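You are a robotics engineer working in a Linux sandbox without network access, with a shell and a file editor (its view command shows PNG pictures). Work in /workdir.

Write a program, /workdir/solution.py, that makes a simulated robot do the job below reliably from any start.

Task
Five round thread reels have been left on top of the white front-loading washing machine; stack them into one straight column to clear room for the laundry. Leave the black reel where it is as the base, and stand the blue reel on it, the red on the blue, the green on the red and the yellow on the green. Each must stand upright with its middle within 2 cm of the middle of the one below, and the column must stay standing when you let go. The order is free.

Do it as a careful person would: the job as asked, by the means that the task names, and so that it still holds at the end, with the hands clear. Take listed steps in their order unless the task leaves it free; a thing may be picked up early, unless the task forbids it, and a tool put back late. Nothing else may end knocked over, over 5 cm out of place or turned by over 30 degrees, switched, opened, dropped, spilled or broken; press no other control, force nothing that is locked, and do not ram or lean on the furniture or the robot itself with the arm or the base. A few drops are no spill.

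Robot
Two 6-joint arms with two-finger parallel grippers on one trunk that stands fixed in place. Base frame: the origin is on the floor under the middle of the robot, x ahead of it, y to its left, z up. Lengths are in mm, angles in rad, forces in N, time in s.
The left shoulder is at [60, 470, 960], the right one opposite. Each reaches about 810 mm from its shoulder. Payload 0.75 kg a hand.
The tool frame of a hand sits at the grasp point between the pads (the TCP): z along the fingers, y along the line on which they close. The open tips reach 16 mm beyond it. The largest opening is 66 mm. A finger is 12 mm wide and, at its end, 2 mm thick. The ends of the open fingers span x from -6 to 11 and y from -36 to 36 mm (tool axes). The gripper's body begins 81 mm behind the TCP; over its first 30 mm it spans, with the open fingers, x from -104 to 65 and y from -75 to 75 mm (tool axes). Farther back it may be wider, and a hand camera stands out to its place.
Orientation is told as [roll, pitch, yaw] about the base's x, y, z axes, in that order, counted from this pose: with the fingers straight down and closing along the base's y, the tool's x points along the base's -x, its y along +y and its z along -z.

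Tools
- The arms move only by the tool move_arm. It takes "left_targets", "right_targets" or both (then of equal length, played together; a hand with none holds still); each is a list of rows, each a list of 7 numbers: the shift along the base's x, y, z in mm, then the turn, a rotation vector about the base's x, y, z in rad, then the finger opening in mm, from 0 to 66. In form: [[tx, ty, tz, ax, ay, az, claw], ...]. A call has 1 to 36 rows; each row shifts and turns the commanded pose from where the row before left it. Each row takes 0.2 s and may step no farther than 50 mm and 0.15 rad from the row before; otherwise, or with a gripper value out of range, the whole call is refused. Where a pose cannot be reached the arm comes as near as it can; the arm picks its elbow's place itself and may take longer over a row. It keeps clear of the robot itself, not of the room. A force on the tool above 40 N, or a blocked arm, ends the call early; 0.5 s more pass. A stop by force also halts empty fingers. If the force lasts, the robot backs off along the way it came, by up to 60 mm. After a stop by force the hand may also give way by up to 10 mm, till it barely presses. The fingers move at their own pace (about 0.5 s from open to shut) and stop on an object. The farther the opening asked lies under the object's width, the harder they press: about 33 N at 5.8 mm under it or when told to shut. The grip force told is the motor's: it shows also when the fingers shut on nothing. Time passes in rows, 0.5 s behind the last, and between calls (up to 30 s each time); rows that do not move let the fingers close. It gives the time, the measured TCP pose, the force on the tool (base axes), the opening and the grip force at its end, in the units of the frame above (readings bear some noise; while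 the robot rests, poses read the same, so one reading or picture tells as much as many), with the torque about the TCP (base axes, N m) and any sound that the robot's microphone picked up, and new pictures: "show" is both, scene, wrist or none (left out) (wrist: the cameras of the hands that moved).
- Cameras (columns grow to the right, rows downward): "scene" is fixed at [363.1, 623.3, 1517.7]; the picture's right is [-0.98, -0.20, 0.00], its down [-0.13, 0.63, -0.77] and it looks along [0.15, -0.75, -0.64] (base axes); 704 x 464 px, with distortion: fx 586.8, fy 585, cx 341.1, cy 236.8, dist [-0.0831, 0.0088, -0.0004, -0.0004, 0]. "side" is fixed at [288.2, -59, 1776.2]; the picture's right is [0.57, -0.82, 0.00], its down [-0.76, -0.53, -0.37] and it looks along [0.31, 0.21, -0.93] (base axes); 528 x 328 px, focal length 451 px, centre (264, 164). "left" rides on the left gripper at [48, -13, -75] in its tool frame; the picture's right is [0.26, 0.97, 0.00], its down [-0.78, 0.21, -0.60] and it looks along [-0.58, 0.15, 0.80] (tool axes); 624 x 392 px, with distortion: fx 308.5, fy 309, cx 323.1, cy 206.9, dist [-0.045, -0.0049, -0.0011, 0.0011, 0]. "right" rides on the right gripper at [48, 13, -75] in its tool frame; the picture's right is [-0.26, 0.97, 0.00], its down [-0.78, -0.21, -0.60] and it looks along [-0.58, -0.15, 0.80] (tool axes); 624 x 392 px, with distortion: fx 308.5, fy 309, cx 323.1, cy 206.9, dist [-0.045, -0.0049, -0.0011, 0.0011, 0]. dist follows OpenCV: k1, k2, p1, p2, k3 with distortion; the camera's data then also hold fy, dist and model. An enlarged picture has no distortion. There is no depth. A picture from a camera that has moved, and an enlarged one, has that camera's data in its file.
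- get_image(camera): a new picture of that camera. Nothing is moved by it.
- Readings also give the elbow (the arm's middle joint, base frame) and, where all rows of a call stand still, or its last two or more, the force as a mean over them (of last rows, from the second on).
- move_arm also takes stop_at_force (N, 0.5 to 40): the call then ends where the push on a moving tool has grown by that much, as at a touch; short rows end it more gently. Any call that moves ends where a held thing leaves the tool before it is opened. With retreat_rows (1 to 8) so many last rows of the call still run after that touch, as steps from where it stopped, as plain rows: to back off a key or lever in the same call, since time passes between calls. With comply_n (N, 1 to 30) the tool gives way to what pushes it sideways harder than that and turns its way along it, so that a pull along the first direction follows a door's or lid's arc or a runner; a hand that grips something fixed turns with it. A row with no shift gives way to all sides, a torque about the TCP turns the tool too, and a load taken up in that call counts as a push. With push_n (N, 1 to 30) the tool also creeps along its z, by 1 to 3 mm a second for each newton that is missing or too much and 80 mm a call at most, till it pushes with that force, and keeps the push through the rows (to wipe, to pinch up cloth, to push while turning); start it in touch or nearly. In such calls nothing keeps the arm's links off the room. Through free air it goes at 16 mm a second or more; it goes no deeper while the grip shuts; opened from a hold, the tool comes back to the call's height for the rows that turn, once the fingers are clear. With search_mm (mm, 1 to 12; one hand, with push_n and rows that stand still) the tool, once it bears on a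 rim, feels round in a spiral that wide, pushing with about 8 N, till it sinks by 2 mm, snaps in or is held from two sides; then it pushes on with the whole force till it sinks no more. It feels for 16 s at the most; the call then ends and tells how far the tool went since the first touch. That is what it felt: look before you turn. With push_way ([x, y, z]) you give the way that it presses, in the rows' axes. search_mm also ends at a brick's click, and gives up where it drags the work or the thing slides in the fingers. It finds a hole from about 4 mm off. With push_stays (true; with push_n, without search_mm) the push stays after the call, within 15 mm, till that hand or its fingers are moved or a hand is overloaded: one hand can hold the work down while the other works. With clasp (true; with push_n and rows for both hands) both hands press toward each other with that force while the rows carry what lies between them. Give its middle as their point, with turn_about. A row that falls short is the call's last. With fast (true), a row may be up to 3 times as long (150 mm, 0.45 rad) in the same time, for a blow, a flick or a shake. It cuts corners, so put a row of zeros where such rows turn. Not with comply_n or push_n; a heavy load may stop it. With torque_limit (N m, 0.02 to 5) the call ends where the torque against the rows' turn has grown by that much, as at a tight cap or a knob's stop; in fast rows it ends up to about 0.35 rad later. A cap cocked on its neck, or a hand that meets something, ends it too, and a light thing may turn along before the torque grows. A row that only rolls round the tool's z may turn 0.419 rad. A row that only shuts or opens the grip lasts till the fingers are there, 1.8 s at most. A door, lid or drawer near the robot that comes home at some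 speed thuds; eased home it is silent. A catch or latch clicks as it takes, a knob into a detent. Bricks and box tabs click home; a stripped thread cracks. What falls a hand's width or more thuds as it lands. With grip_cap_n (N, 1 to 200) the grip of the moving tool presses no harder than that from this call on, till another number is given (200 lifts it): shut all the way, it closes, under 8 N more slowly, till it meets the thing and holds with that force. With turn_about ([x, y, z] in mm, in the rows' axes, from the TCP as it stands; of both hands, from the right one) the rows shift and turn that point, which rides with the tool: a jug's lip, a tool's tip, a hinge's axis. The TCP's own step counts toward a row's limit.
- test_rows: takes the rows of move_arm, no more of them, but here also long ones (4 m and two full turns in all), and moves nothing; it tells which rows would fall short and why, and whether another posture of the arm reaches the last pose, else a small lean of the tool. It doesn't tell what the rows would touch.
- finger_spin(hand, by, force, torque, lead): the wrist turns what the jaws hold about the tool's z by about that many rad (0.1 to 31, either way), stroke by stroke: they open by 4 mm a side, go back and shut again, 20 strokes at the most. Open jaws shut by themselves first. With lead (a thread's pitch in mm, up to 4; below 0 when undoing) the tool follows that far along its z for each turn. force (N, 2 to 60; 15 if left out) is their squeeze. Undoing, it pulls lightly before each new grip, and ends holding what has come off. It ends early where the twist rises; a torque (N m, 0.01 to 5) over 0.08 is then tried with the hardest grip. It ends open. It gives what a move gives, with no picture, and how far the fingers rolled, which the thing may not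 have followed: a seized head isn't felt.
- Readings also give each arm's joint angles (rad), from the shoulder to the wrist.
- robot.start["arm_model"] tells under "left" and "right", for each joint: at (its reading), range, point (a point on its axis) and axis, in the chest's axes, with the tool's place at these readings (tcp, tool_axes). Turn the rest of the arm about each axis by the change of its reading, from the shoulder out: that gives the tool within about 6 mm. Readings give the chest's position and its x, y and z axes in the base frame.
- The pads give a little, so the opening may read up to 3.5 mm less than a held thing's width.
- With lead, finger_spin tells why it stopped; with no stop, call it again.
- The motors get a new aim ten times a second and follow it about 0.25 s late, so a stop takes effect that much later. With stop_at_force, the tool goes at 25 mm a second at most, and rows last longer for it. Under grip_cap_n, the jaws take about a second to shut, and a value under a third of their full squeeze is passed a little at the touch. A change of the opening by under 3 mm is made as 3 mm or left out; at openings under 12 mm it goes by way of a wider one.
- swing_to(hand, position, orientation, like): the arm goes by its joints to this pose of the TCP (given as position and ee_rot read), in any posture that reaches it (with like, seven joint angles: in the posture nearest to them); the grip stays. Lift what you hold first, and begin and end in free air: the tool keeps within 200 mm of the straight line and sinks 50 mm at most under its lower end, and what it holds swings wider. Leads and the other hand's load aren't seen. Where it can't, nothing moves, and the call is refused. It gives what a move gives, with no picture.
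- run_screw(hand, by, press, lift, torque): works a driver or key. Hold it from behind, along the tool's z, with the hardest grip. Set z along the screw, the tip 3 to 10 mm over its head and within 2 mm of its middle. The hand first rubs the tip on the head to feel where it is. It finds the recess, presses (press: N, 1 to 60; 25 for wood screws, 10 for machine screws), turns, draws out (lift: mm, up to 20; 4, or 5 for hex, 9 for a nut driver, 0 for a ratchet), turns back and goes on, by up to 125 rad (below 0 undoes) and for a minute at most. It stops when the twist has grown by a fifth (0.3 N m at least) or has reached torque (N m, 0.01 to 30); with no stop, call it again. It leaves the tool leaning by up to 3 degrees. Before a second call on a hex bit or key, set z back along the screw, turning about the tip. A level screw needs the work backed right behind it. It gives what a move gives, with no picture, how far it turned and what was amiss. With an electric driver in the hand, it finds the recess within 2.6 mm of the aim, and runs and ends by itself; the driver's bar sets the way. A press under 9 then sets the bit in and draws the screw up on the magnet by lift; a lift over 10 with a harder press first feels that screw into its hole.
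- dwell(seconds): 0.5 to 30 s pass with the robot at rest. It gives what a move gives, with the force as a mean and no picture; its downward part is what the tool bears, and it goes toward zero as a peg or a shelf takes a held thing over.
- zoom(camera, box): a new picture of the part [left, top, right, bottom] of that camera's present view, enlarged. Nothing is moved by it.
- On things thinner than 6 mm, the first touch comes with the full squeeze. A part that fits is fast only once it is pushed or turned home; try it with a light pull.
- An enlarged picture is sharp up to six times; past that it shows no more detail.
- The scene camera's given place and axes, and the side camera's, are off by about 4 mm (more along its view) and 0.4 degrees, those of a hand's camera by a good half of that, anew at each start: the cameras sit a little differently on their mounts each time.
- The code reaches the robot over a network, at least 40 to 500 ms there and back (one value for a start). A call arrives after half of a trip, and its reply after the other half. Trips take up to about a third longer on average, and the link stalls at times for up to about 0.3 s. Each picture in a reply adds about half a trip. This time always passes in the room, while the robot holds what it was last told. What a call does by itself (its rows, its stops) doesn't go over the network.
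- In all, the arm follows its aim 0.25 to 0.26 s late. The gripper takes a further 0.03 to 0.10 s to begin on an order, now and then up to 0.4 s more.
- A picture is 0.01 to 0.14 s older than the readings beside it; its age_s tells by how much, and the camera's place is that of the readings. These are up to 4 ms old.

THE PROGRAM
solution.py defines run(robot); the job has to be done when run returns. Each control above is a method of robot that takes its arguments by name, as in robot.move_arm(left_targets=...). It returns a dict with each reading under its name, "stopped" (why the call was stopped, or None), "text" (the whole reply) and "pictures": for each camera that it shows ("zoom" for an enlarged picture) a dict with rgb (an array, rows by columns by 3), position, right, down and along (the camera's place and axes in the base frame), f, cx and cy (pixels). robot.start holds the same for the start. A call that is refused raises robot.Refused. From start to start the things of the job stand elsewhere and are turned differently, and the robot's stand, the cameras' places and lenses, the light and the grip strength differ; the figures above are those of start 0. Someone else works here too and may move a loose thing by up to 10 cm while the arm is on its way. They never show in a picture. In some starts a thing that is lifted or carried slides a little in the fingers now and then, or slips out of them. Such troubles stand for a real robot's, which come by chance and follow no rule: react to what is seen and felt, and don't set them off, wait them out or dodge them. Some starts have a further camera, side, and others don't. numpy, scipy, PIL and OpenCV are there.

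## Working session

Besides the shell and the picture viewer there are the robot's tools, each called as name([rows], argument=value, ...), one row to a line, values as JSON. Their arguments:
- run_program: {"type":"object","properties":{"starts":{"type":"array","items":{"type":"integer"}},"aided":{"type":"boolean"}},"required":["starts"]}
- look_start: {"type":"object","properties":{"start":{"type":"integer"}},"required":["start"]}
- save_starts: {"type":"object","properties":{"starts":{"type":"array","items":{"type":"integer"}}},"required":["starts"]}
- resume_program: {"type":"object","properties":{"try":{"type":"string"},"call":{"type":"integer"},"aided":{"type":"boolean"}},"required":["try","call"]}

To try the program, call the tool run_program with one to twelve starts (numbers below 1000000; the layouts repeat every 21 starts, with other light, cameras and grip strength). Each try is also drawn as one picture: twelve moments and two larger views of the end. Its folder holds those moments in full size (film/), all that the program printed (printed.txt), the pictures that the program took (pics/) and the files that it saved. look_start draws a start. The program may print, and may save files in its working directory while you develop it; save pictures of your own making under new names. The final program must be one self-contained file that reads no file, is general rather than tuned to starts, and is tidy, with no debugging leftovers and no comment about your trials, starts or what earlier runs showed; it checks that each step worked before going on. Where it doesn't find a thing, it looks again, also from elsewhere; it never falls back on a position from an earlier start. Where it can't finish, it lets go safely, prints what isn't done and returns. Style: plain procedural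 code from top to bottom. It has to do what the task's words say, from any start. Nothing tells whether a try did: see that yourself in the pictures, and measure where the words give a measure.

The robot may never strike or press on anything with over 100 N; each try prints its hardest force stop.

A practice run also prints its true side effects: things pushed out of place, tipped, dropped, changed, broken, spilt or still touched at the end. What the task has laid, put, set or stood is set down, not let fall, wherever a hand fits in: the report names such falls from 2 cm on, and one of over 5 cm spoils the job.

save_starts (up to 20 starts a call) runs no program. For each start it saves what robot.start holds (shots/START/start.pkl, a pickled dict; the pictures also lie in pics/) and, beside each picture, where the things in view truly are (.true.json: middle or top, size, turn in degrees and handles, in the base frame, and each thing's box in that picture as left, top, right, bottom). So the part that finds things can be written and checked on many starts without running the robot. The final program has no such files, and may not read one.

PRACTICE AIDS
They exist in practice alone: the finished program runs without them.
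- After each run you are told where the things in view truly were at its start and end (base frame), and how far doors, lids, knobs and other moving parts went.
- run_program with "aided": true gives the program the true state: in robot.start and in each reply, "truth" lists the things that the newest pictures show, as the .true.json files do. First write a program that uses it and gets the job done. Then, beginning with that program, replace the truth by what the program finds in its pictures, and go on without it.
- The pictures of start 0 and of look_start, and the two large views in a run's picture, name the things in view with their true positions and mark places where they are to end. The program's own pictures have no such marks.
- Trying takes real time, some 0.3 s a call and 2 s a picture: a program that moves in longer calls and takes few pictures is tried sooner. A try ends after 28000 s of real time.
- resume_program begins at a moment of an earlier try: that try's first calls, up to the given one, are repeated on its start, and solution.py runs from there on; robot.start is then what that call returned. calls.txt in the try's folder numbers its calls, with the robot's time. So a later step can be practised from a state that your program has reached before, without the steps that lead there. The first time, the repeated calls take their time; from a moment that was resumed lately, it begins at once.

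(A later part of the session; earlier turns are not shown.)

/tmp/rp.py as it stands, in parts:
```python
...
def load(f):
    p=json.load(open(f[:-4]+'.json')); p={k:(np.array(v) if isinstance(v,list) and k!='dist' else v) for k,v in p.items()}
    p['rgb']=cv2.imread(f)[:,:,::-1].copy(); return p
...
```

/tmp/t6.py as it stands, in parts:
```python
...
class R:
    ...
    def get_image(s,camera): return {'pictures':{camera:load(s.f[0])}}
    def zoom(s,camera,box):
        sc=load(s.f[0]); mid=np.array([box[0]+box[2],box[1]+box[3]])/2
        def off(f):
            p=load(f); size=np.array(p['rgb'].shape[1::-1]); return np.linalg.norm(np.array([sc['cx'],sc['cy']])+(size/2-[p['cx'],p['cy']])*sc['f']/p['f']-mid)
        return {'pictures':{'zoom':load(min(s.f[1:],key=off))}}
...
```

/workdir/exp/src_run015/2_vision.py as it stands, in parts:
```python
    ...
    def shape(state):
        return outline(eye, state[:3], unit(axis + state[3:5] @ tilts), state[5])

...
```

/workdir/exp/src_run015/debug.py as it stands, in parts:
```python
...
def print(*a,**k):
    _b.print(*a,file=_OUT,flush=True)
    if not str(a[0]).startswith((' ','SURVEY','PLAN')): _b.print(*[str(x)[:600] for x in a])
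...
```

View /workdir/runs/015_start38/film.png

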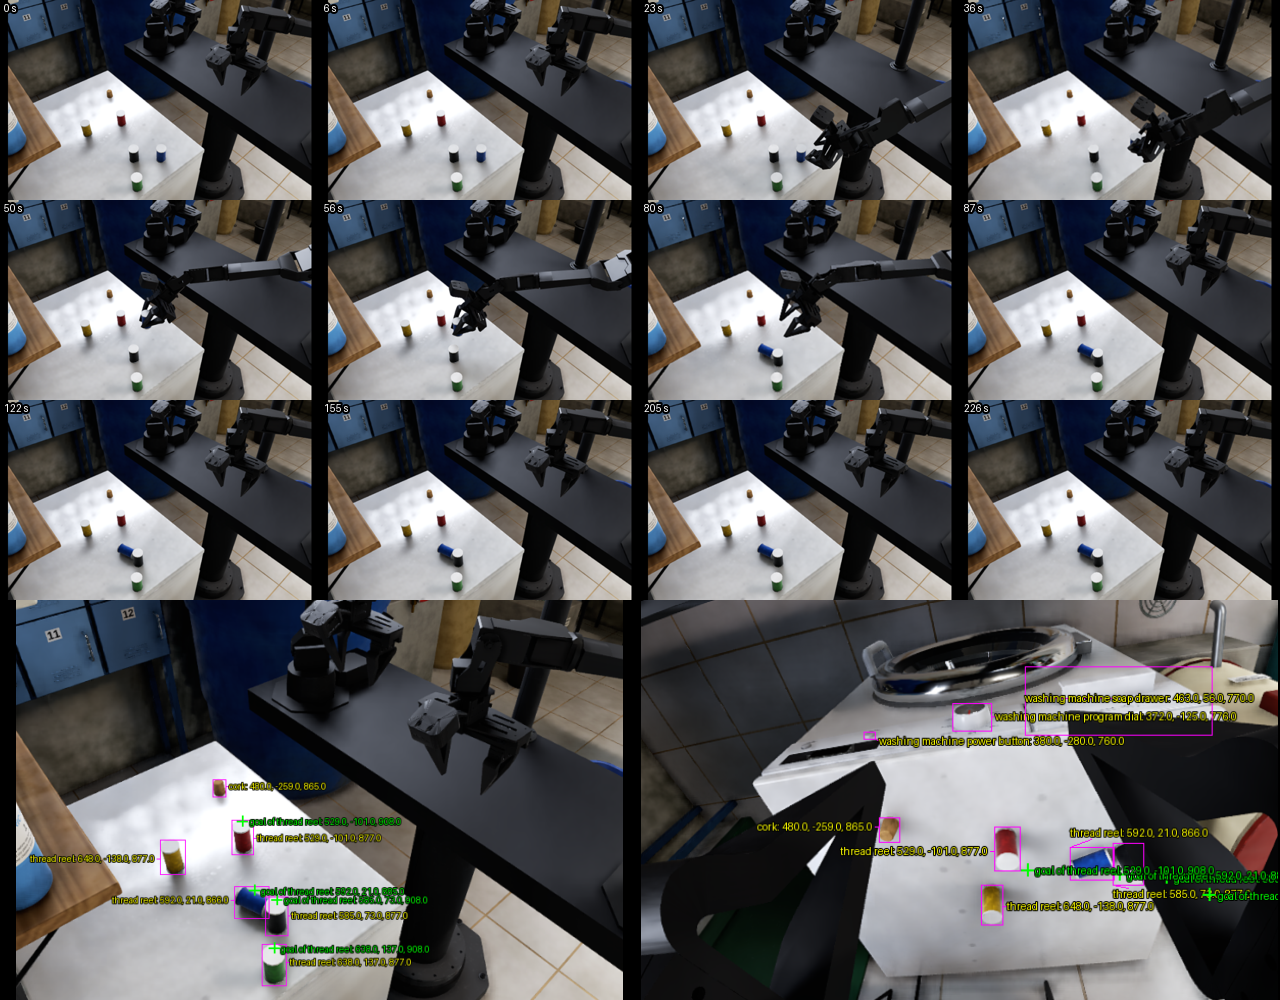

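```bash
cd /workdir/runs/015_start38 && sed -n 30,62p calls.txt | cut -c1-300; ls pics | sed -n 1,140p | tr '\n' ' '; python3 - <<'E'
import numpy as np
np.set_printoptions(suppress=True,precision=3,linewidth=220)
L=np.load('log.npy')
for r in L[-12:]:
    print('t',r[1],'n',r[2],'aim',r[3:9],'q',r[9:15],'F',r[28:31])
E
```

```text
30 32.5 s move_arm
31 36.5 s move_arm
32 36.6 s get_image
33 42.5 s move_arm
34 42.6 s get_image
35 48.8 s move_arm
36 48.9 s get_image
37 49.5 s get_image
38 55.1 s move_arm
39 55.2 s get_image
40 55.8 s get_image
41 57.5 s move_arm
42 58.9 s move_arm
43 62.4 s move_arm
44 63.8 s move_arm
45 63.9 s get_image
46 64.5 s zoom
47 66.3 s move_arm
48 66.4 s get_image
49 67.0 s zoom
50 68.7 s move_arm
51 68.8 s get_image
52 69.4 s zoom
53 71.3 s move_arm
54 73.4 s move_arm
55 79.8 s move_arm
56 85.9 s move_arm
57 86.8 s swing_to
58 86.9 s get_image
59 89.0 s zoom
60 90.4 s zoom
61 90.9 s zoom
62 91.4 s zoom
000_left.json 000_left.png 000_right.json 000_right.png 000_scene.json 000_scene.png 000_side.json 000_side.png 003_scene.json 003_scene.png 004_zoom.json 004_zoom.png 005_zoom.json 005_zoom.png 006_zoom.json 006_zoom.png 007_zoom.json 007_zoom.png 008_zoom.json 008_zoom.png 009_scene.json 009_scene.png 010_zoom.json 010_zoom.png 011_zoom.json 011_zoom.png 012_zoom.json 012_zoom.png 013_zoom.json 013_zoom.png 014_zoom.json 014_zoom.png 017_left.json 017_left.png 019_left.json 019_left.png 020_scene.json 020_scene.png 022_left.json 022_left.png 023_scene.json 023_scene.png 025_left.json 025_left.png 030_left.json 030_left.png 035_left.json 035_left.png 038_left.json 038_left.png 041_left.json 041_left.png 042_scene.json 042_scene.png 045_left.json 045_left.png 046_scene.json 046_scene.png 052_left.json 052_left.png 053_zoom.json 053_zoom.png 055_left.json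 055_left.png 056_zoom.json 056_zoom.png 059_left.json 059_left.png 060_zoom.json 060_zoom.png 068_scene.json 068_scene.png 069_zoom.json 069_zoom.png 070_zoom.json 070_zoom.png 071_zoom.json 071_zoom.png 072_zoom.json 072_zoom.png 073_zoom.json 073_zoom.png 075_scene.json 075_scene.png 076_zoom.json 076_zoom.png 077_zoom.json 077_zoom.png 078_zoom.json 078_zoom.png 079_zoom.json 079_zoom.png 080_zoom.json 080_zoom.png 081_scene.json 081_scene.png 082_zoom.json 082_zoom.png 083_zoom.json 083_zoom.png 084_zoom.json 084_zoom.png 085_zoom.json 085_zoom.png 086_zoom.json 086_zoom.png 087_scene.json 087_scene.png 088_zoom.json 088_zoom.png 089_zoom.json 089_zoom.png 090_zoom.json 090_zoom.png 091_zoom.json 091_zoom.png 092_zoom.json 092_zoom.png 093_scene.json 093_scene.png 094_zoom.json 094_zoom.png 095_zoom.json 095_zoom.png 096_zoom.json 096_zoom.png 097_zoom.json 097_zoom.png 098_zoom.json 098_zoom.png 099_scene.json 099_scene.png 100_zoom.json 100_zoom.png 101_zoom.json 101_zoom.png 102_zoom.json 102_zoom.png 103_zoom.json 103_zoom.png t 48.8 n 25.0 aim [-0.869  0.77   1.023  0.519  0.625 -0.691] q [-0.872  0.763  1.031  0.518  0.633 -0.695] F [-5.2  6.1  2.8]
t 55.1 n 24.0 aim [-0.824  0.668  0.886  0.448  0.636 -0.596] q [-0.824  0.661  0.889  0.436  0.647 -0.586] F [-4.5  4.7  4.4]
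t 57.5 n 5.0 aim [-0.821  0.716  0.843  0.412  0.685 -0.555] q [-0.823  0.662  0.854  0.409  0.69  -0.554] F [ 2.2 -3.9 -7.1]
t 58.9 n 4.0 aim [-0.82   0.73   0.846  0.414  0.681 -0.557] q [-0.821  0.679  0.856  0.408  0.682 -0.554] F [ 13.4 -13.9  -3.2]
t 62.4 n 14.0 aim [-0.721  0.648  0.808  0.311  0.653 -0.403] q [-0.723  0.643  0.817  0.314  0.654 -0.405] F [ 0.4 -0.3  5.1]
t 63.8 n 4.0 aim [-0.72   0.637  0.833  0.32   0.626 -0.417] q [-0.722  0.632  0.838  0.323  0.628 -0.416] F [ 2.3 -3.5  5.3]
t 66.3 n 4.0 aim [-0.722  0.635  0.838  0.323  0.62  -0.421] q [-0.723  0.626  0.838  0.329  0.625 -0.424] F [-1.5  0.4  4.9]
t 68.7 n 4.0 aim [-0.723  0.633  0.842  0.326  0.613 -0.424] q [-0.722  0.623  0.843  0.332  0.612 -0.428] F [ 7.7 -6.7  7.2]
t 71.3 n 2.0 aim [-0.723  0.633  0.842  0.326  0.613 -0.424] q [-0.723  0.624  0.845  0.34   0.613 -0.437] F [-8.9  8.  -3.3]
t 73.4 n 2.0 aim [-0.723  0.633  0.842  0.326  0.613 -0.424] q [-0.724  0.624  0.846  0.34   0.612 -0.437] F [10.9 -9.2  2.4]
t 79.8 n 28.0 aim [-0.747  0.886  1.006  0.329  0.695 -0.429] q [-0.746  0.852  0.999  0.32   0.71  -0.423] F [ 12.7 -11.3   4.1]
t 85.9 n 27.0 aim [-0.875  1.265  1.145  0.001  1.676 -0.873] q [-0.878  1.248  1.143  0.003  1.685 -0.878] F [ 5.  -7.7  7.2]
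```

```bash
cd /workdir/runs/015_start38 && ls film && python3 - <<'E'
import cv2,numpy as np
ims=[cv2.imread('pics/'+n+'.png') for n in ('052_left','059_left','053_zoom','060_zoom')]
ims=[cv2.resize(i,(760,int(760*i.shape[0]/i.shape[1]))) for i in ims]
cv2.imwrite('/tmp/a.png',np.vstack([np.hstack(ims[:2]),np.hstack(ims[2:])]))
E
```

```text
00_0s.png
01_6s.png
02_23s.png
03_36s.png
04_50s.png
05_56s.png
06_80s.png
07_87s.png
08_122s.png
09_155s.png
10_205s.png
11_226s.png
```

View /tmp/a.png

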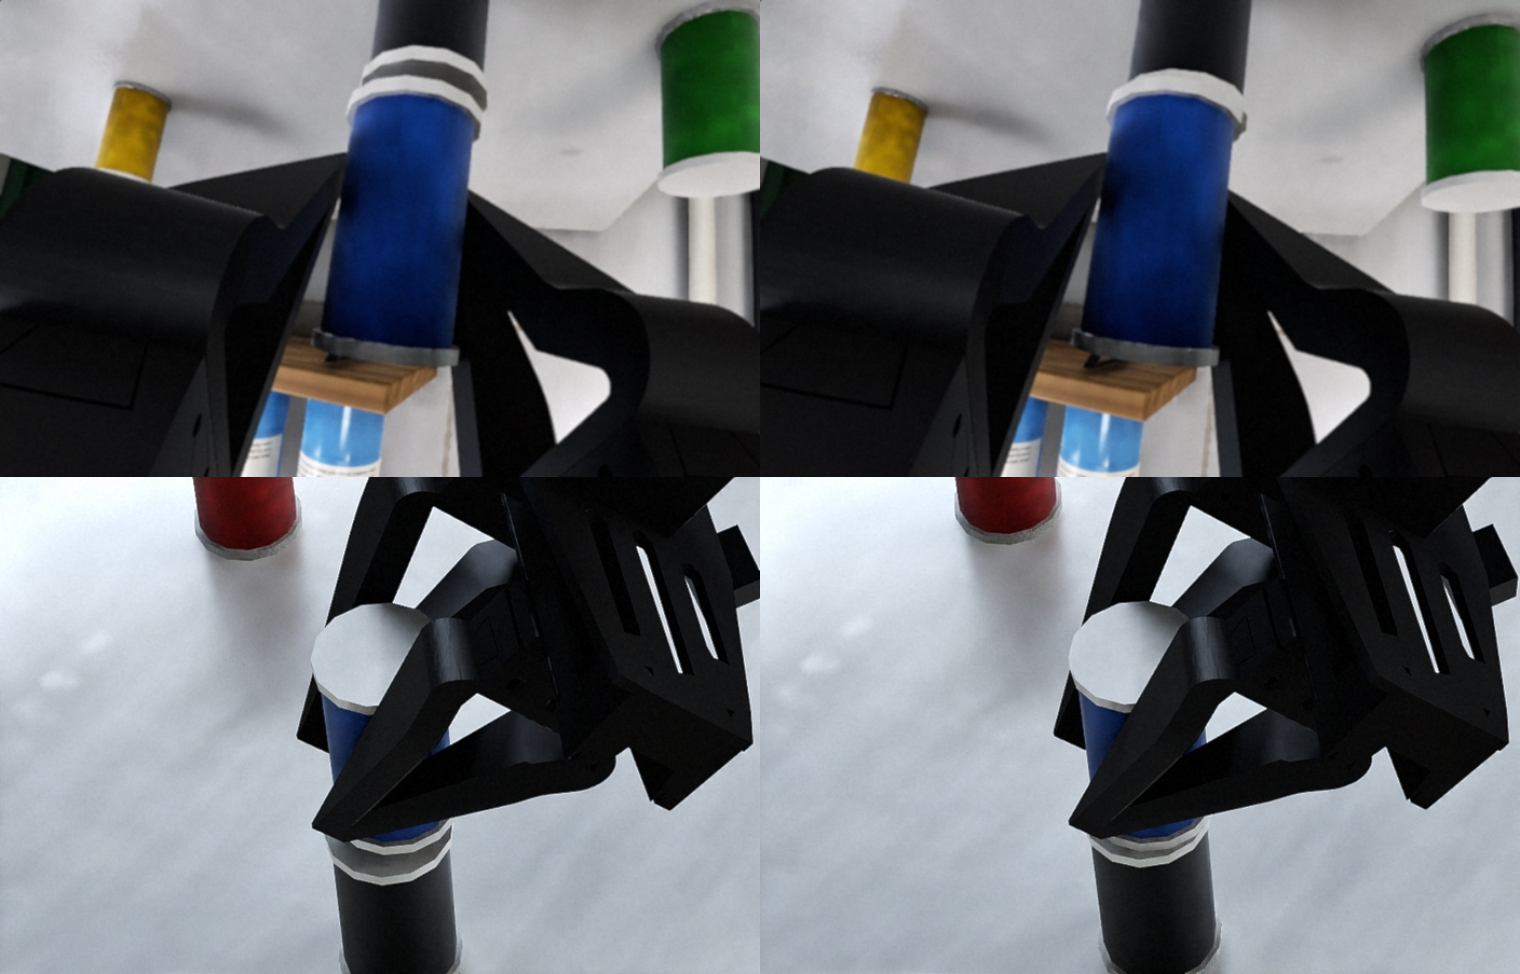

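```bash
cd /workdir && cat > solution.py <<'E'
import numpy as np, cv2
def run(robot):
    T=[]
    def snap(tag):
        a=robot.get_image(camera='left'); h=a['pictures']['left']['rgb']
        z=robot.zoom(camera='scene',box=[240,260,380,352])['pictures']['zoom']['rgb']
        im=np.hstack([cv2.resize(h,(480,300)),cv2.resize(z,(456,300))])[:,:,::-1].copy()
        cv2.putText(im,tag,(5,20),0,0.7,(0,255,255),2); T.append(im)
    snap('start')
    for o in (36,66):
        r=robot.move_arm(left_targets=[[0,0,0,0,0,0,o]]*2)
        print(r['text'])
        snap(str(o))
    cv2.imwrite('seq.png',np.vstack(T))
E
cat runs/015_start38/pics/060_zoom.json | head -c 900
```

```text
{"position": [839.5, 458.0, 1513.7], "right": [-0.7705, 0.6375, 0.0], "down": [0.4263, 0.5153, -0.7435], "along": [-0.4739, -0.5729, -0.6687], "f": 2838.4, "cx": 605.8, "cy": -221.5, "age_s": 0.099}
```

resume_program(try="015_start38", call=52)

```text
start 38: the program ran to its end; ended at 74 s after 8 calls; force stops 0; side effects: reel3 is still touched; picture: runs/016_start38/film.png
truly, at the start (base frame, mm): thread reel middle [521.0, 105.0, 877.0], turned -92.0 degrees; thread reel middle [586.0, 52.0, 877.0], turned 163.0 degrees; thread reel middle [529.0, -101.0, 877.0], turned -161.0 degrees; thread reel middle [638.0, 137.0, 877.0], turned 139.0 degrees; thread reel middle [648.0, -138.0, 877.0], turned -157.0 degrees; washing machine soap drawer middle [463.0, 56.0, 770.0], slid to 0.0 (shut 0.0, open 200.0); washing machine program dial middle [372.0, -125.0, 776.0], turned to 0.0 degrees (shut 0.0, open 315.0); cork middle [480.0, -259.0, 865.0], turned -90.0 degrees; washing machine power button middle [380.0, -280.0, 760.0], slid to -0.0 (shut 0.0, open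 2.0)
truly, at the end (base frame, mm): thread reel middle [584.0, 36.0, 925.0], turned -53.0 degrees; thread reel middle [585.0, 72.0, 878.0], turned 165.0 degrees; thread reel middle [529.0, -101.0, 877.0], turned -161.0 degrees; thread reel middle [638.0, 137.0, 877.0], turned 139.0 degrees; thread reel middle [648.0, -138.0, 877.0], turned -157.0 degrees; washing machine soap drawer middle [463.0, 56.0, 770.0], slid to 0.0 (shut 0.0, open 200.0); washing machine program dial middle [372.0, -125.0, 776.0], turned to 0.0 degrees (shut 0.0, open 315.0); cork middle [480.0, -259.0, 865.0], turned -90.0 degrees; fabric softener bottle middle [866.0, -70.0, 1157.0], turned -96.0 degrees; fabric softener bottle middle [866.0, -180.0, 1157.0], turned -89.0 degrees; washing machine power button middle [380.0, -280.0, 760.0], slid to -0.0 (shut 0.0, open 2.0); spin dryer lid middle [675.0, 470.0, 808.0], turned to -0.0 degrees (shut 0.0, open 92.0)
truly, parts that move: washing machine soap drawer slides from 0 (shut) to 200 (open) mm: 0 at the start, 0 to 0 on the way, 0 at the end; washing machine program dial turns from 0 (shut) to 315 (open) degrees: 0 at the start, 0 to 0 on the way, 0 at the end; washing machine power button slides from 0 (shut) to 2 (open) mm: -0 at the start, -0 to -0 on the way, -0 at the end; spin dryer lid turns from 0 (shut) to 92 (open) degrees: -0 at the start, -0 to -0 on the way, -0 at the end; spin dryer lock lever turns from 0 (shut) to 60 (open) degrees: -0 at the start, -0 to -0 on the way, -0 at the end
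t: 71.4
left_position: [592.3, 51.0, 931.2]
left_ee_rot: [0.042, -0.782, -0.508]
left_ft_force: [-8.8, 7.1, -3.8]
left_mean force: [-4.68, 4.17, -1.68]
left_ft_torque: [-0.26, -0.3, -0.13]
left_opening: 36.0
left_grip_force: 0.0
left_joint angles: [0.723, 0.75, 0.0, 1.042, -0.337, 0.614, 0.433]
left_elbow: [246.0, 306.1, 1139.1]
right_position: [272.3, -101.6, 1116.1]
right_ee_rot: [-0.026, 0.016, 0.001]
right_ft_force: [0.1, -1.0, -1.0]
right_mean force: [-0.75, -1.47, -0.56]
right_ft_torque: [0.03, -0.03, -0.02]
right_opening: 66.1
right_grip_force: 0.1
right_joint angles: [1.047, 0.295, 0.0, 0.984, 0.0, 1.894, 1.045]
right_elbow: [131.9, -344.9, 1230.1]
left joints allow a turn about the tool's z of: [3.316, -2.618]
chest position: [-0.1, 0.0, 960.0]
chest axes: [[1.0, 0.0, 0.0], [0.0, 1.0, 0.0], [0.0, 0.0, 1.0]]
t: 73.5
left_position: [592.5, 51.0, 931.0]
left_ee_rot: [0.042, -0.783, -0.508]
left_ft_force: [10.3, -9.0, 3.0]
left_mean force: [6.23, -5.29, 1.46]
left_ft_torque: [0.26, 0.36, 0.18]
left_opening: 66.1
left_grip_force: 0.1
left_joint angles: [0.724, 0.75, 0.0, 1.042, -0.339, 0.613, 0.436]
left_elbow: [246.0, 306.1, 1139.1]
right_position: [272.3, -101.6, 1116.0]
right_ee_rot: [-0.026, 0.016, 0.001]
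right_ft_force: [-0.6, -1.3, -0.2]
right_mean force: [-0.78, -1.21, -0.31]
right_ft_torque: [0.03, -0.02, 0.01]
right_opening: 66.1
right_grip_force: 0.0
right_joint angles: [1.047, 0.295, 0.0, 0.984, 0.0, 1.894, 1.045]
right_elbow: [131.9, -344.9, 1230.1]
left joints allow a turn about the tool's z of: [3.316, -2.618]
chest position: [-0.1, 0.0, 960.0]
chest axes: [[1.0, 0.0, 0.0], [0.0, 1.0, 0.0], [0.0, 0.0, 1.0]]
```

View /workdir/runs/016_start38/seq.png

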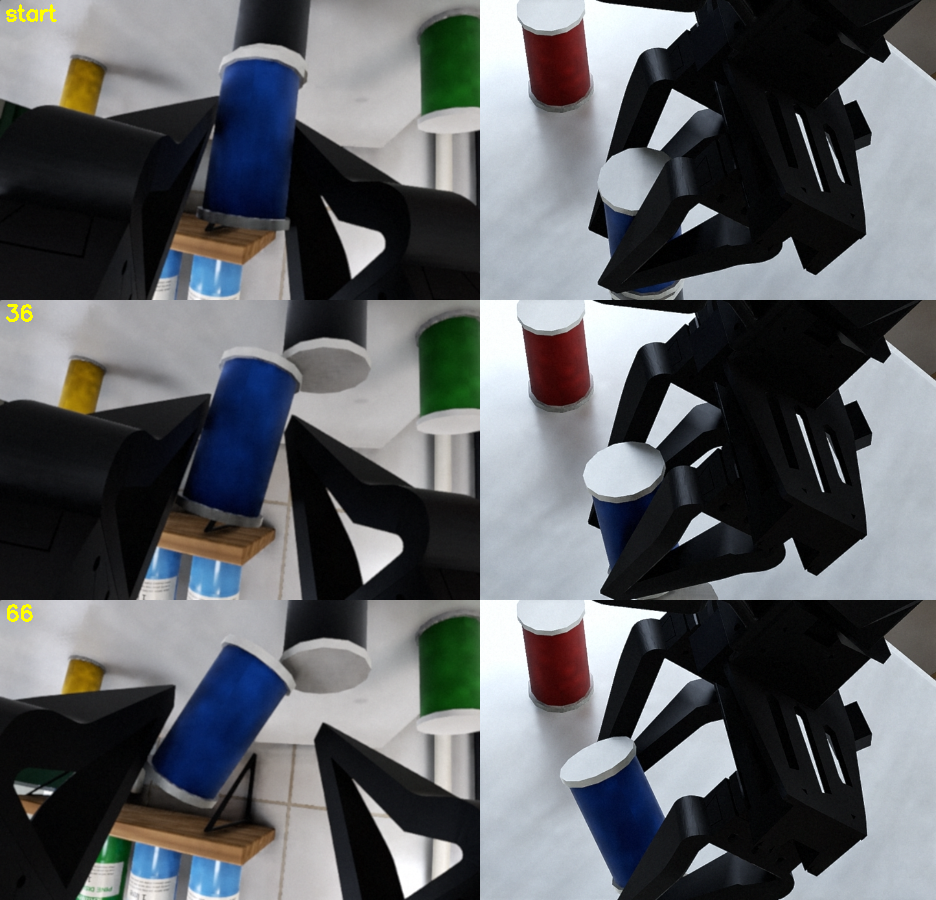

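```bash
cd /workdir && cat > solution.py <<'E'
import numpy as np, cv2
def run(robot):
    T=[]
    def snap(tag):
        a=robot.get_image(camera='left'); h=a['pictures']['left']['rgb']
        z=robot.zoom(camera='scene',box=[240,290,380,382])['pictures']['zoom']['rgb']
        im=np.hstack([cv2.resize(h,(400,250)),cv2.resize(z,(380,250))])[:,:,::-1].copy()
        cv2.putText(im,tag,(5,20),0,0.7,(0,255,255),2); T.append(im)
    snap('start')
    robot.dwell(seconds=4); snap('dwell')
    for o in (24,28,31,34,37,45):
        r=robot.move_arm(left_targets=[[0,0,0,0,0,0,o]]*2)
        print(o,r['t'],r['left_opening'],r['left_grip_force'],r['left_position'])
        snap(str(o))
    cv2.imwrite('seq.png',np.hstack([np.vstack(T[:4]),np.vstack(T[4:])]))
E
```

```text
(no output)
```

resume_program(try="015_start38", call=52)

```text
start 38: the program ran to its end; ended at 86 s after 23 calls; force stops 0; side effects: none; picture: runs/017_start38/film.png
truly, at the start (base frame, mm): thread reel middle [521.0, 105.0, 877.0], turned -92.0 degrees; thread reel middle [586.0, 52.0, 877.0], turned 163.0 degrees; thread reel middle [529.0, -101.0, 877.0], turned -161.0 degrees; thread reel middle [638.0, 137.0, 877.0], turned 139.0 degrees; thread reel middle [648.0, -138.0, 877.0], turned -157.0 degrees; washing machine soap drawer middle [463.0, 56.0, 770.0], slid to 0.0 (shut 0.0, open 200.0); washing machine program dial middle [372.0, -125.0, 776.0], turned to 0.0 degrees (shut 0.0, open 315.0); cork middle [480.0, -259.0, 865.0], turned -90.0 degrees; washing machine power button middle [380.0, -280.0, 760.0], slid to -0.0 (shut 0.0, open 2.0)
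truly, at the end (base frame, mm): thread reel middle [584.0, 51.0, 932.0], turned -46.0 degrees; thread reel middle [586.0, 52.0, 877.0], turned 163.0 degrees; thread reel middle [529.0, -101.0, 877.0], turned -161.0 degrees; thread reel middle [638.0, 137.0, 877.0], turned 139.0 degrees; thread reel middle [648.0, -138.0, 877.0], turned -157.0 degrees; washing machine soap drawer middle [463.0, 56.0, 770.0], slid to 0.0 (shut 0.0, open 200.0); washing machine program dial middle [372.0, -125.0, 776.0], turned to 0.0 degrees (shut 0.0, open 315.0); cork middle [480.0, -259.0, 865.0], turned -90.0 degrees; fabric softener bottle middle [866.0, -70.0, 1157.0], turned -96.0 degrees; fabric softener bottle middle [866.0, -180.0, 1157.0], turned -89.0 degrees; washing machine power button middle [380.0, -280.0, 760.0], slid to -0.0 (shut 0.0, open 2.0); spin dryer lid middle [675.0, 470.0, 808.0], turned to -0.0 degrees (shut 0.0, open 92.0)
truly, parts that move: washing machine soap drawer slides from 0 (shut) to 200 (open) mm: 0 at the start, 0 to 0 on the way, 0 at the end; washing machine program dial turns from 0 (shut) to 315 (open) degrees: 0 at the start, 0 to 0 on the way, 0 at the end; washing machine power button slides from 0 (shut) to 2 (open) mm: -0 at the start, -0 to -0 on the way, -0 at the end; spin dryer lid turns from 0 (shut) to 92 (open) degrees: -0 at the start, -0 to -0 on the way, -0 at the end
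24 76.2 28.1 16.0 [592.6, 50.8, 931.6]
28 78.7 28.4 1.6 [593.0, 51.1, 931.4]
31 80.4 31.3 0.0 [593.0, 50.8, 931.5]
34 82.2 34.5 0.0 [593.2, 50.9, 931.2]
37 84.0 37.4 0.0 [593.4, 51.0, 931.0]
45 86.0 45.5 0.1 [593.5, 51.1, 930.7]
```

```bash
cd /workdir && cat > solution.py <<'E'
def run(robot):
    robot.dwell(seconds=4)
    for o in (36,66):
        r=robot.move_arm(left_targets=[[0,0,0,0,0,0,o]]*2)
        print(o,r['t'],r['left_opening'],r['left_grip_force'],r['left_position'])
E
```

```text
(no output)
```

resume_program(try="015_start38", call=52)

```text
start 38: the program ran to its end; ended at 78 s after 3 calls; force stops 0; side effects: none; picture: runs/018_start38/film.png
truly, at the start (base frame, mm): thread reel middle [521.0, 105.0, 877.0], turned -92.0 degrees; thread reel middle [586.0, 52.0, 877.0], turned 163.0 degrees; thread reel middle [529.0, -101.0, 877.0], turned -161.0 degrees; thread reel middle [638.0, 137.0, 877.0], turned 139.0 degrees; thread reel middle [648.0, -138.0, 877.0], turned -157.0 degrees; washing machine soap drawer middle [463.0, 56.0, 770.0], slid to 0.0 (shut 0.0, open 200.0); washing machine program dial middle [372.0, -125.0, 776.0], turned to 0.0 degrees (shut 0.0, open 315.0); cork middle [480.0, -259.0, 865.0], turned -90.0 degrees; washing machine power button middle [380.0, -280.0, 760.0], slid to -0.0 (shut 0.0, open 2.0)
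truly, at the end (base frame, mm): thread reel middle [584.0, 51.0, 932.0], turned -47.0 degrees; thread reel middle [586.0, 52.0, 877.0], turned 163.0 degrees; thread reel middle [529.0, -101.0, 877.0], turned -161.0 degrees; thread reel middle [638.0, 137.0, 877.0], turned 139.0 degrees; thread reel middle [648.0, -138.0, 877.0], turned -157.0 degrees; washing machine soap drawer middle [463.0, 56.0, 770.0], slid to 0.0 (shut 0.0, open 200.0); washing machine program dial middle [372.0, -125.0, 776.0], turned to 0.0 degrees (shut 0.0, open 315.0); cork middle [480.0, -259.0, 865.0], turned -90.0 degrees; fabric softener bottle middle [866.0, -70.0, 1157.0], turned -96.0 degrees; fabric softener bottle middle [866.0, -180.0, 1157.0], turned -89.0 degrees; washing machine power button middle [380.0, -280.0, 760.0], slid to -0.0 (shut 0.0, open 2.0); spin dryer lid middle [675.0, 470.0, 808.0], turned to -0.0 degrees (shut 0.0, open 92.0)
truly, parts that move: washing machine soap drawer slides from 0 (shut) to 200 (open) mm: 0 at the start, 0 to 0 on the way, 0 at the end; washing machine program dial turns from 0 (shut) to 315 (open) degrees: 0 at the start, 0 to 0 on the way, 0 at the end; washing machine power button slides from 0 (shut) to 2 (open) mm: -0 at the start, -0 to -0 on the way, -0 at the end; spin dryer lid turns from 0 (shut) to 92 (open) degrees: -0 at the start, -0 to -0 on the way, -0 at the end
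36 75.7 36.0 0.0 [592.4, 51.0, 931.2]
66 77.7 66.1 0.0 [592.6, 51.1, 931.0]
```

```bash
cd /workdir && cat > solution.py <<'E'
def run(robot):
    r=robot.move_arm(left_targets=[[0,0,0,0,0,0,o] for o in (24,24,28,28,31,31,34,34,37,37)])
    print(r['t'],r['left_opening'],r['left_grip_force'],r['left_position'])
    r=robot.move_arm(left_targets=[[0,0,0,0,0,0,66]]*2)
    print(r['t'],r['left_opening'],r['left_grip_force'],r['left_position'])
E
```

```text
(no output)
```

resume_program(try="015_start38", call=52)

```text
start 38: the program ran to its end; ended at 74 s after 2 calls; force stops 0; side effects: reel3 is still touched; picture: runs/019_start38/film.png
truly, at the start (base frame, mm): thread reel middle [521.0, 105.0, 877.0], turned -92.0 degrees; thread reel middle [586.0, 52.0, 877.0], turned 163.0 degrees; thread reel middle [529.0, -101.0, 877.0], turned -161.0 degrees; thread reel middle [638.0, 137.0, 877.0], turned 139.0 degrees; thread reel middle [648.0, -138.0, 877.0], turned -157.0 degrees; washing machine soap drawer middle [463.0, 56.0, 770.0], slid to 0.0 (shut 0.0, open 200.0); washing machine program dial middle [372.0, -125.0, 776.0], turned to 0.0 degrees (shut 0.0, open 315.0); cork middle [480.0, -259.0, 865.0], turned -90.0 degrees; washing machine power button middle [380.0, -280.0, 760.0], slid to -0.0 (shut 0.0, open 2.0)
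truly, at the end (base frame, mm): thread reel middle [583.0, 37.0, 927.0], turned -49.0 degrees; thread reel middle [588.0, 69.0, 877.0], turned 164.0 degrees; thread reel middle [529.0, -101.0, 877.0], turned -161.0 degrees; thread reel middle [638.0, 137.0, 877.0], turned 139.0 degrees; thread reel middle [648.0, -138.0, 877.0], turned -157.0 degrees; washing machine soap drawer middle [463.0, 56.0, 770.0], slid to 0.0 (shut 0.0, open 200.0); washing machine program dial middle [372.0, -125.0, 776.0], turned to 0.0 degrees (shut 0.0, open 315.0); cork middle [480.0, -259.0, 865.0], turned -90.0 degrees; fabric softener bottle middle [866.0, -70.0, 1157.0], turned -96.0 degrees; fabric softener bottle middle [866.0, -180.0, 1157.0], turned -89.0 degrees; washing machine power button middle [380.0, -280.0, 760.0], slid to -0.0 (shut 0.0, open 2.0); spin dryer lid middle [675.0, 470.0, 808.0], turned to -0.0 degrees (shut 0.0, open 92.0)
truly, parts that move: washing machine soap drawer slides from 0 (shut) to 200 (open) mm: 0 at the start, 0 to 0 on the way, 0 at the end; washing machine program dial turns from 0 (shut) to 315 (open) degrees: 0 at the start, 0 to 0 on the way, 0 at the end; washing machine power button slides from 0 (shut) to 2 (open) mm: -0 at the start, -0 to -0 on the way, -0 at the end; spin dryer lid turns from 0 (shut) to 92 (open) degrees: -0 at the start, -0 to -0 on the way, -0 at the end
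73.1 37.1 0.0 [591.9, 51.1, 930.9]
74.3 66.1 0.0 [591.9, 51.1, 931.0]
```

View /workdir/runs/017_start38/seq.png

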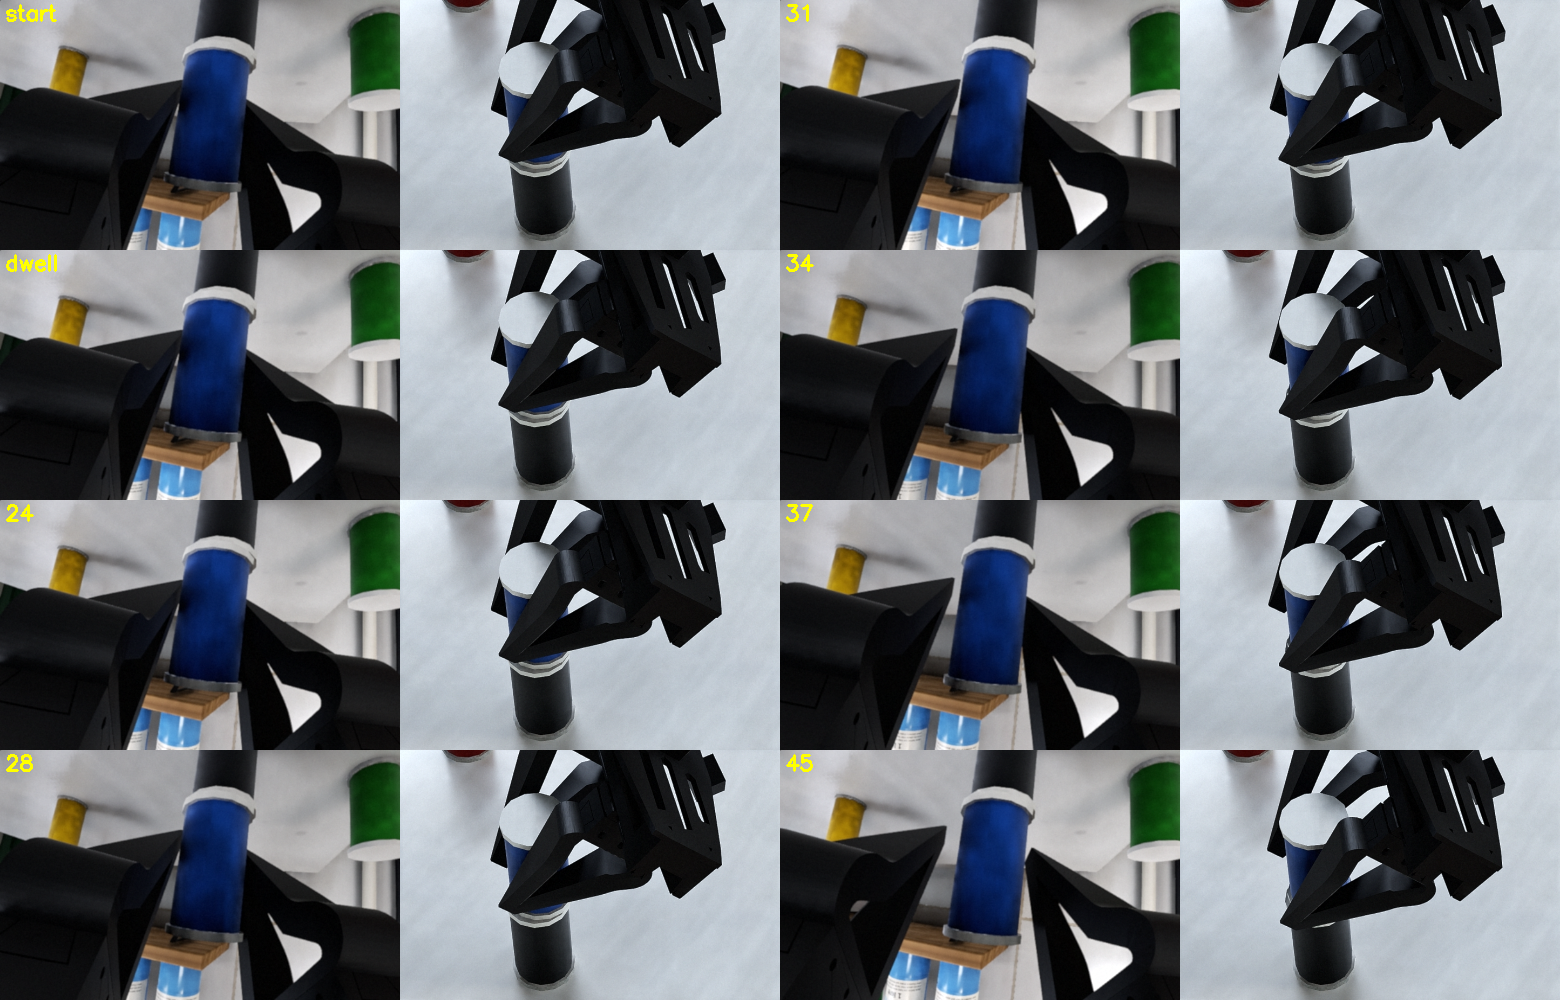

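```bash
cd /workdir && cat > solution.py <<'E'
import numpy as np, cv2
def run(robot):
    T=[]
    def snap(tag,h):
        im=cv2.resize(h,(400,250))[:,:,::-1].copy()
        cv2.putText(im,tag,(5,20),0,0.7,(0,255,255),2); T.append(im)
    for o in (26,29,32,35,38,45):
        r=robot.move_arm(left_targets=[[0,0,0,0,0,0,o]],show='wrist')
        print(o,r['t'],r['left_opening'],r['left_grip_force'],r['left_position'])
        snap(str(o),r['pictures']['left']['rgb'])
    cv2.imwrite('seq.png',np.vstack([np.hstack(T[:3]),np.hstack(T[3:])]))
E
```

```text
(no output)
```

resume_program(try="015_start38", call=52)

```text
start 38: the program ran to its end; ended at 80 s after 6 calls; force stops 0; side effects: reel3 is still touched; picture: runs/020_start38/film.png
truly, at the start (base frame, mm): thread reel middle [521.0, 105.0, 877.0], turned -92.0 degrees; thread reel middle [586.0, 52.0, 877.0], turned 163.0 degrees; thread reel middle [529.0, -101.0, 877.0], turned -161.0 degrees; thread reel middle [638.0, 137.0, 877.0], turned 139.0 degrees; thread reel middle [648.0, -138.0, 877.0], turned -157.0 degrees; washing machine soap drawer middle [463.0, 56.0, 770.0], slid to 0.0 (shut 0.0, open 200.0); washing machine program dial middle [372.0, -125.0, 776.0], turned to 0.0 degrees (shut 0.0, open 315.0); cork middle [480.0, -259.0, 865.0], turned -90.0 degrees; washing machine power button middle [380.0, -280.0, 760.0], slid to -0.0 (shut 0.0, open 2.0)
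truly, at the end (base frame, mm): thread reel middle [584.0, 44.0, 931.0], turned -46.0 degrees; thread reel middle [587.0, 69.0, 877.0], turned 163.0 degrees; thread reel middle [529.0, -101.0, 877.0], turned -161.0 degrees; thread reel middle [638.0, 137.0, 877.0], turned 139.0 degrees; thread reel middle [648.0, -138.0, 877.0], turned -157.0 degrees; washing machine soap drawer middle [463.0, 56.0, 770.0], slid to 0.0 (shut 0.0, open 200.0); washing machine program dial middle [372.0, -125.0, 776.0], turned to 0.0 degrees (shut 0.0, open 315.0); cork middle [480.0, -259.0, 865.0], turned -90.0 degrees; fabric softener bottle middle [866.0, -70.0, 1157.0], turned -96.0 degrees; fabric softener bottle middle [866.0, -180.0, 1157.0], turned -89.0 degrees; washing machine power button middle [380.0, -280.0, 760.0], slid to -0.0 (shut 0.0, open 2.0); spin dryer lid middle [675.0, 470.0, 808.0], turned to -0.0 degrees (shut 0.0, open 92.0)
truly, parts that move: washing machine soap drawer slides from 0 (shut) to 200 (open) mm: 0 at the start, 0 to 0 on the way, 0 at the end; washing machine program dial turns from 0 (shut) to 315 (open) degrees: 0 at the start, 0 to 0 on the way, 0 at the end; washing machine power button slides from 0 (shut) to 2 (open) mm: -0 at the start, -0 to -0 on the way, -0 at the end; spin dryer lid turns from 0 (shut) to 92 (open) degrees: -0 at the start, -0 to -0 on the way, -0 at the end
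26 71.2 28.1 7.9 [592.4, 50.8, 931.5]
29 73.1 29.3 0.2 [592.7, 51.0, 931.1]
32 74.9 32.2 0.0 [592.6, 51.0, 931.1]
35 76.7 35.1 0.1 [592.8, 51.1, 930.9]
38 78.5 38.3 0.0 [593.0, 51.2, 930.6]
45 80.0 45.2 0.1 [593.1, 51.2, 930.3]
```

View /workdir/runs/020_start38/seq.png

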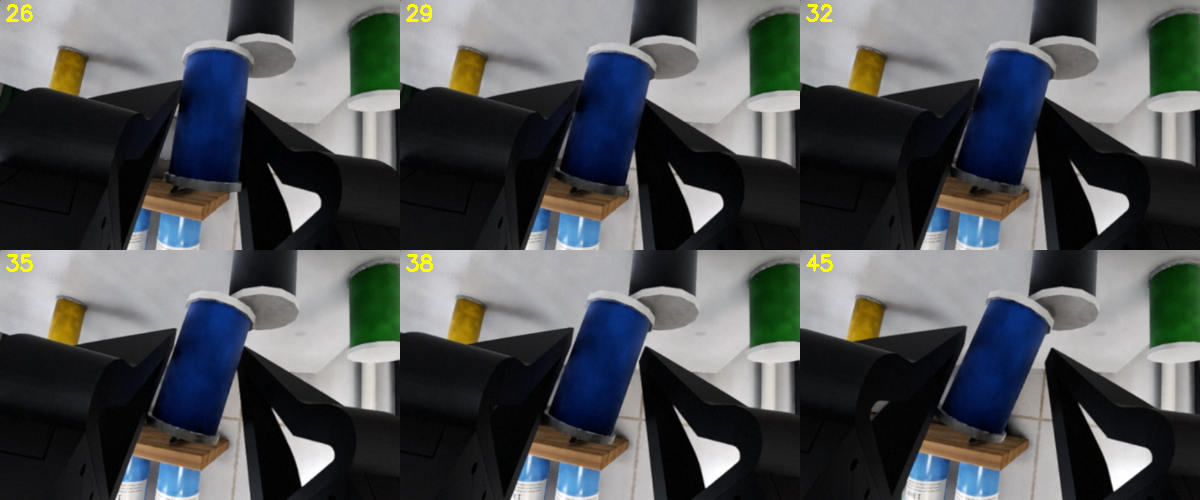

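```bash
cd /workdir && cat > solution.py <<'E'
def run(robot):
    r=robot.move_arm(left_targets=[[0,0,25,0,0,0,0],[0,0,10,0,0,0,0],[0,0,0,0,0,0,0]])
    print(r['t'],r['left_opening'],r['left_grip_force'],r['left_position'])
    r=robot.move_arm(left_targets=[[0,0,0,0,0,0,0]]*5)
    print(r['t'],r['left_opening'],r['left_grip_force'],r['left_position'])
E
```

```text
(no output)
```

resume_program(try="015_start38", call=52)

```text
start 38: the program ran to its end; ended at 72 s after 2 calls; force stops 0; side effects: reel3 is still touched; picture: runs/021_start38/film.png
truly, at the start (base frame, mm): thread reel middle [521.0, 105.0, 877.0], turned -92.0 degrees; thread reel middle [586.0, 52.0, 877.0], turned 163.0 degrees; thread reel middle [529.0, -101.0, 877.0], turned -161.0 degrees; thread reel middle [638.0, 137.0, 877.0], turned 139.0 degrees; thread reel middle [648.0, -138.0, 877.0], turned -157.0 degrees; washing machine soap drawer middle [463.0, 56.0, 770.0], slid to 0.0 (shut 0.0, open 200.0); washing machine program dial middle [372.0, -125.0, 776.0], turned to 0.0 degrees (shut 0.0, open 315.0); cork middle [480.0, -259.0, 865.0], turned -90.0 degrees; washing machine power button middle [380.0, -280.0, 760.0], slid to -0.0 (shut 0.0, open 2.0)
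truly, at the end (base frame, mm): thread reel middle [583.0, 52.0, 946.0], turned -46.0 degrees; thread reel middle [586.0, 52.0, 877.0], turned 163.0 degrees; thread reel middle [529.0, -101.0, 877.0], turned -161.0 degrees; thread reel middle [638.0, 137.0, 877.0], turned 139.0 degrees; thread reel middle [648.0, -138.0, 877.0], turned -157.0 degrees; washing machine soap drawer middle [463.0, 56.0, 770.0], slid to 0.0 (shut 0.0, open 200.0); washing machine program dial middle [372.0, -125.0, 776.0], turned to 0.0 degrees (shut 0.0, open 315.0); cork middle [480.0, -259.0, 865.0], turned -90.0 degrees; fabric softener bottle middle [866.0, -70.0, 1157.0], turned -96.0 degrees; fabric softener bottle middle [866.0, -180.0, 1157.0], turned -89.0 degrees; washing machine power button middle [380.0, -280.0, 760.0], slid to -0.0 (shut 0.0, open 2.0)
truly, parts that move: washing machine soap drawer slides from 0 (shut) to 200 (open) mm: 0 at the start, 0 to 0 on the way, 0 at the end; washing machine program dial turns from 0 (shut) to 315 (open) degrees: 0 at the start, 0 to 0 on the way, 0 at the end; washing machine power button slides from 0 (shut) to 2 (open) mm: -0 at the start, -0 to -0 on the way, -0 at the end; spin dryer lid turns from 0 (shut) to 92 (open) degrees: -0 at the start, -0 to -0 on the way, -0 at the end
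70.6 28.1 26.8 [590.7, 52.0, 944.2]
72.3 28.1 27.5 [590.9, 51.7, 944.9]
```

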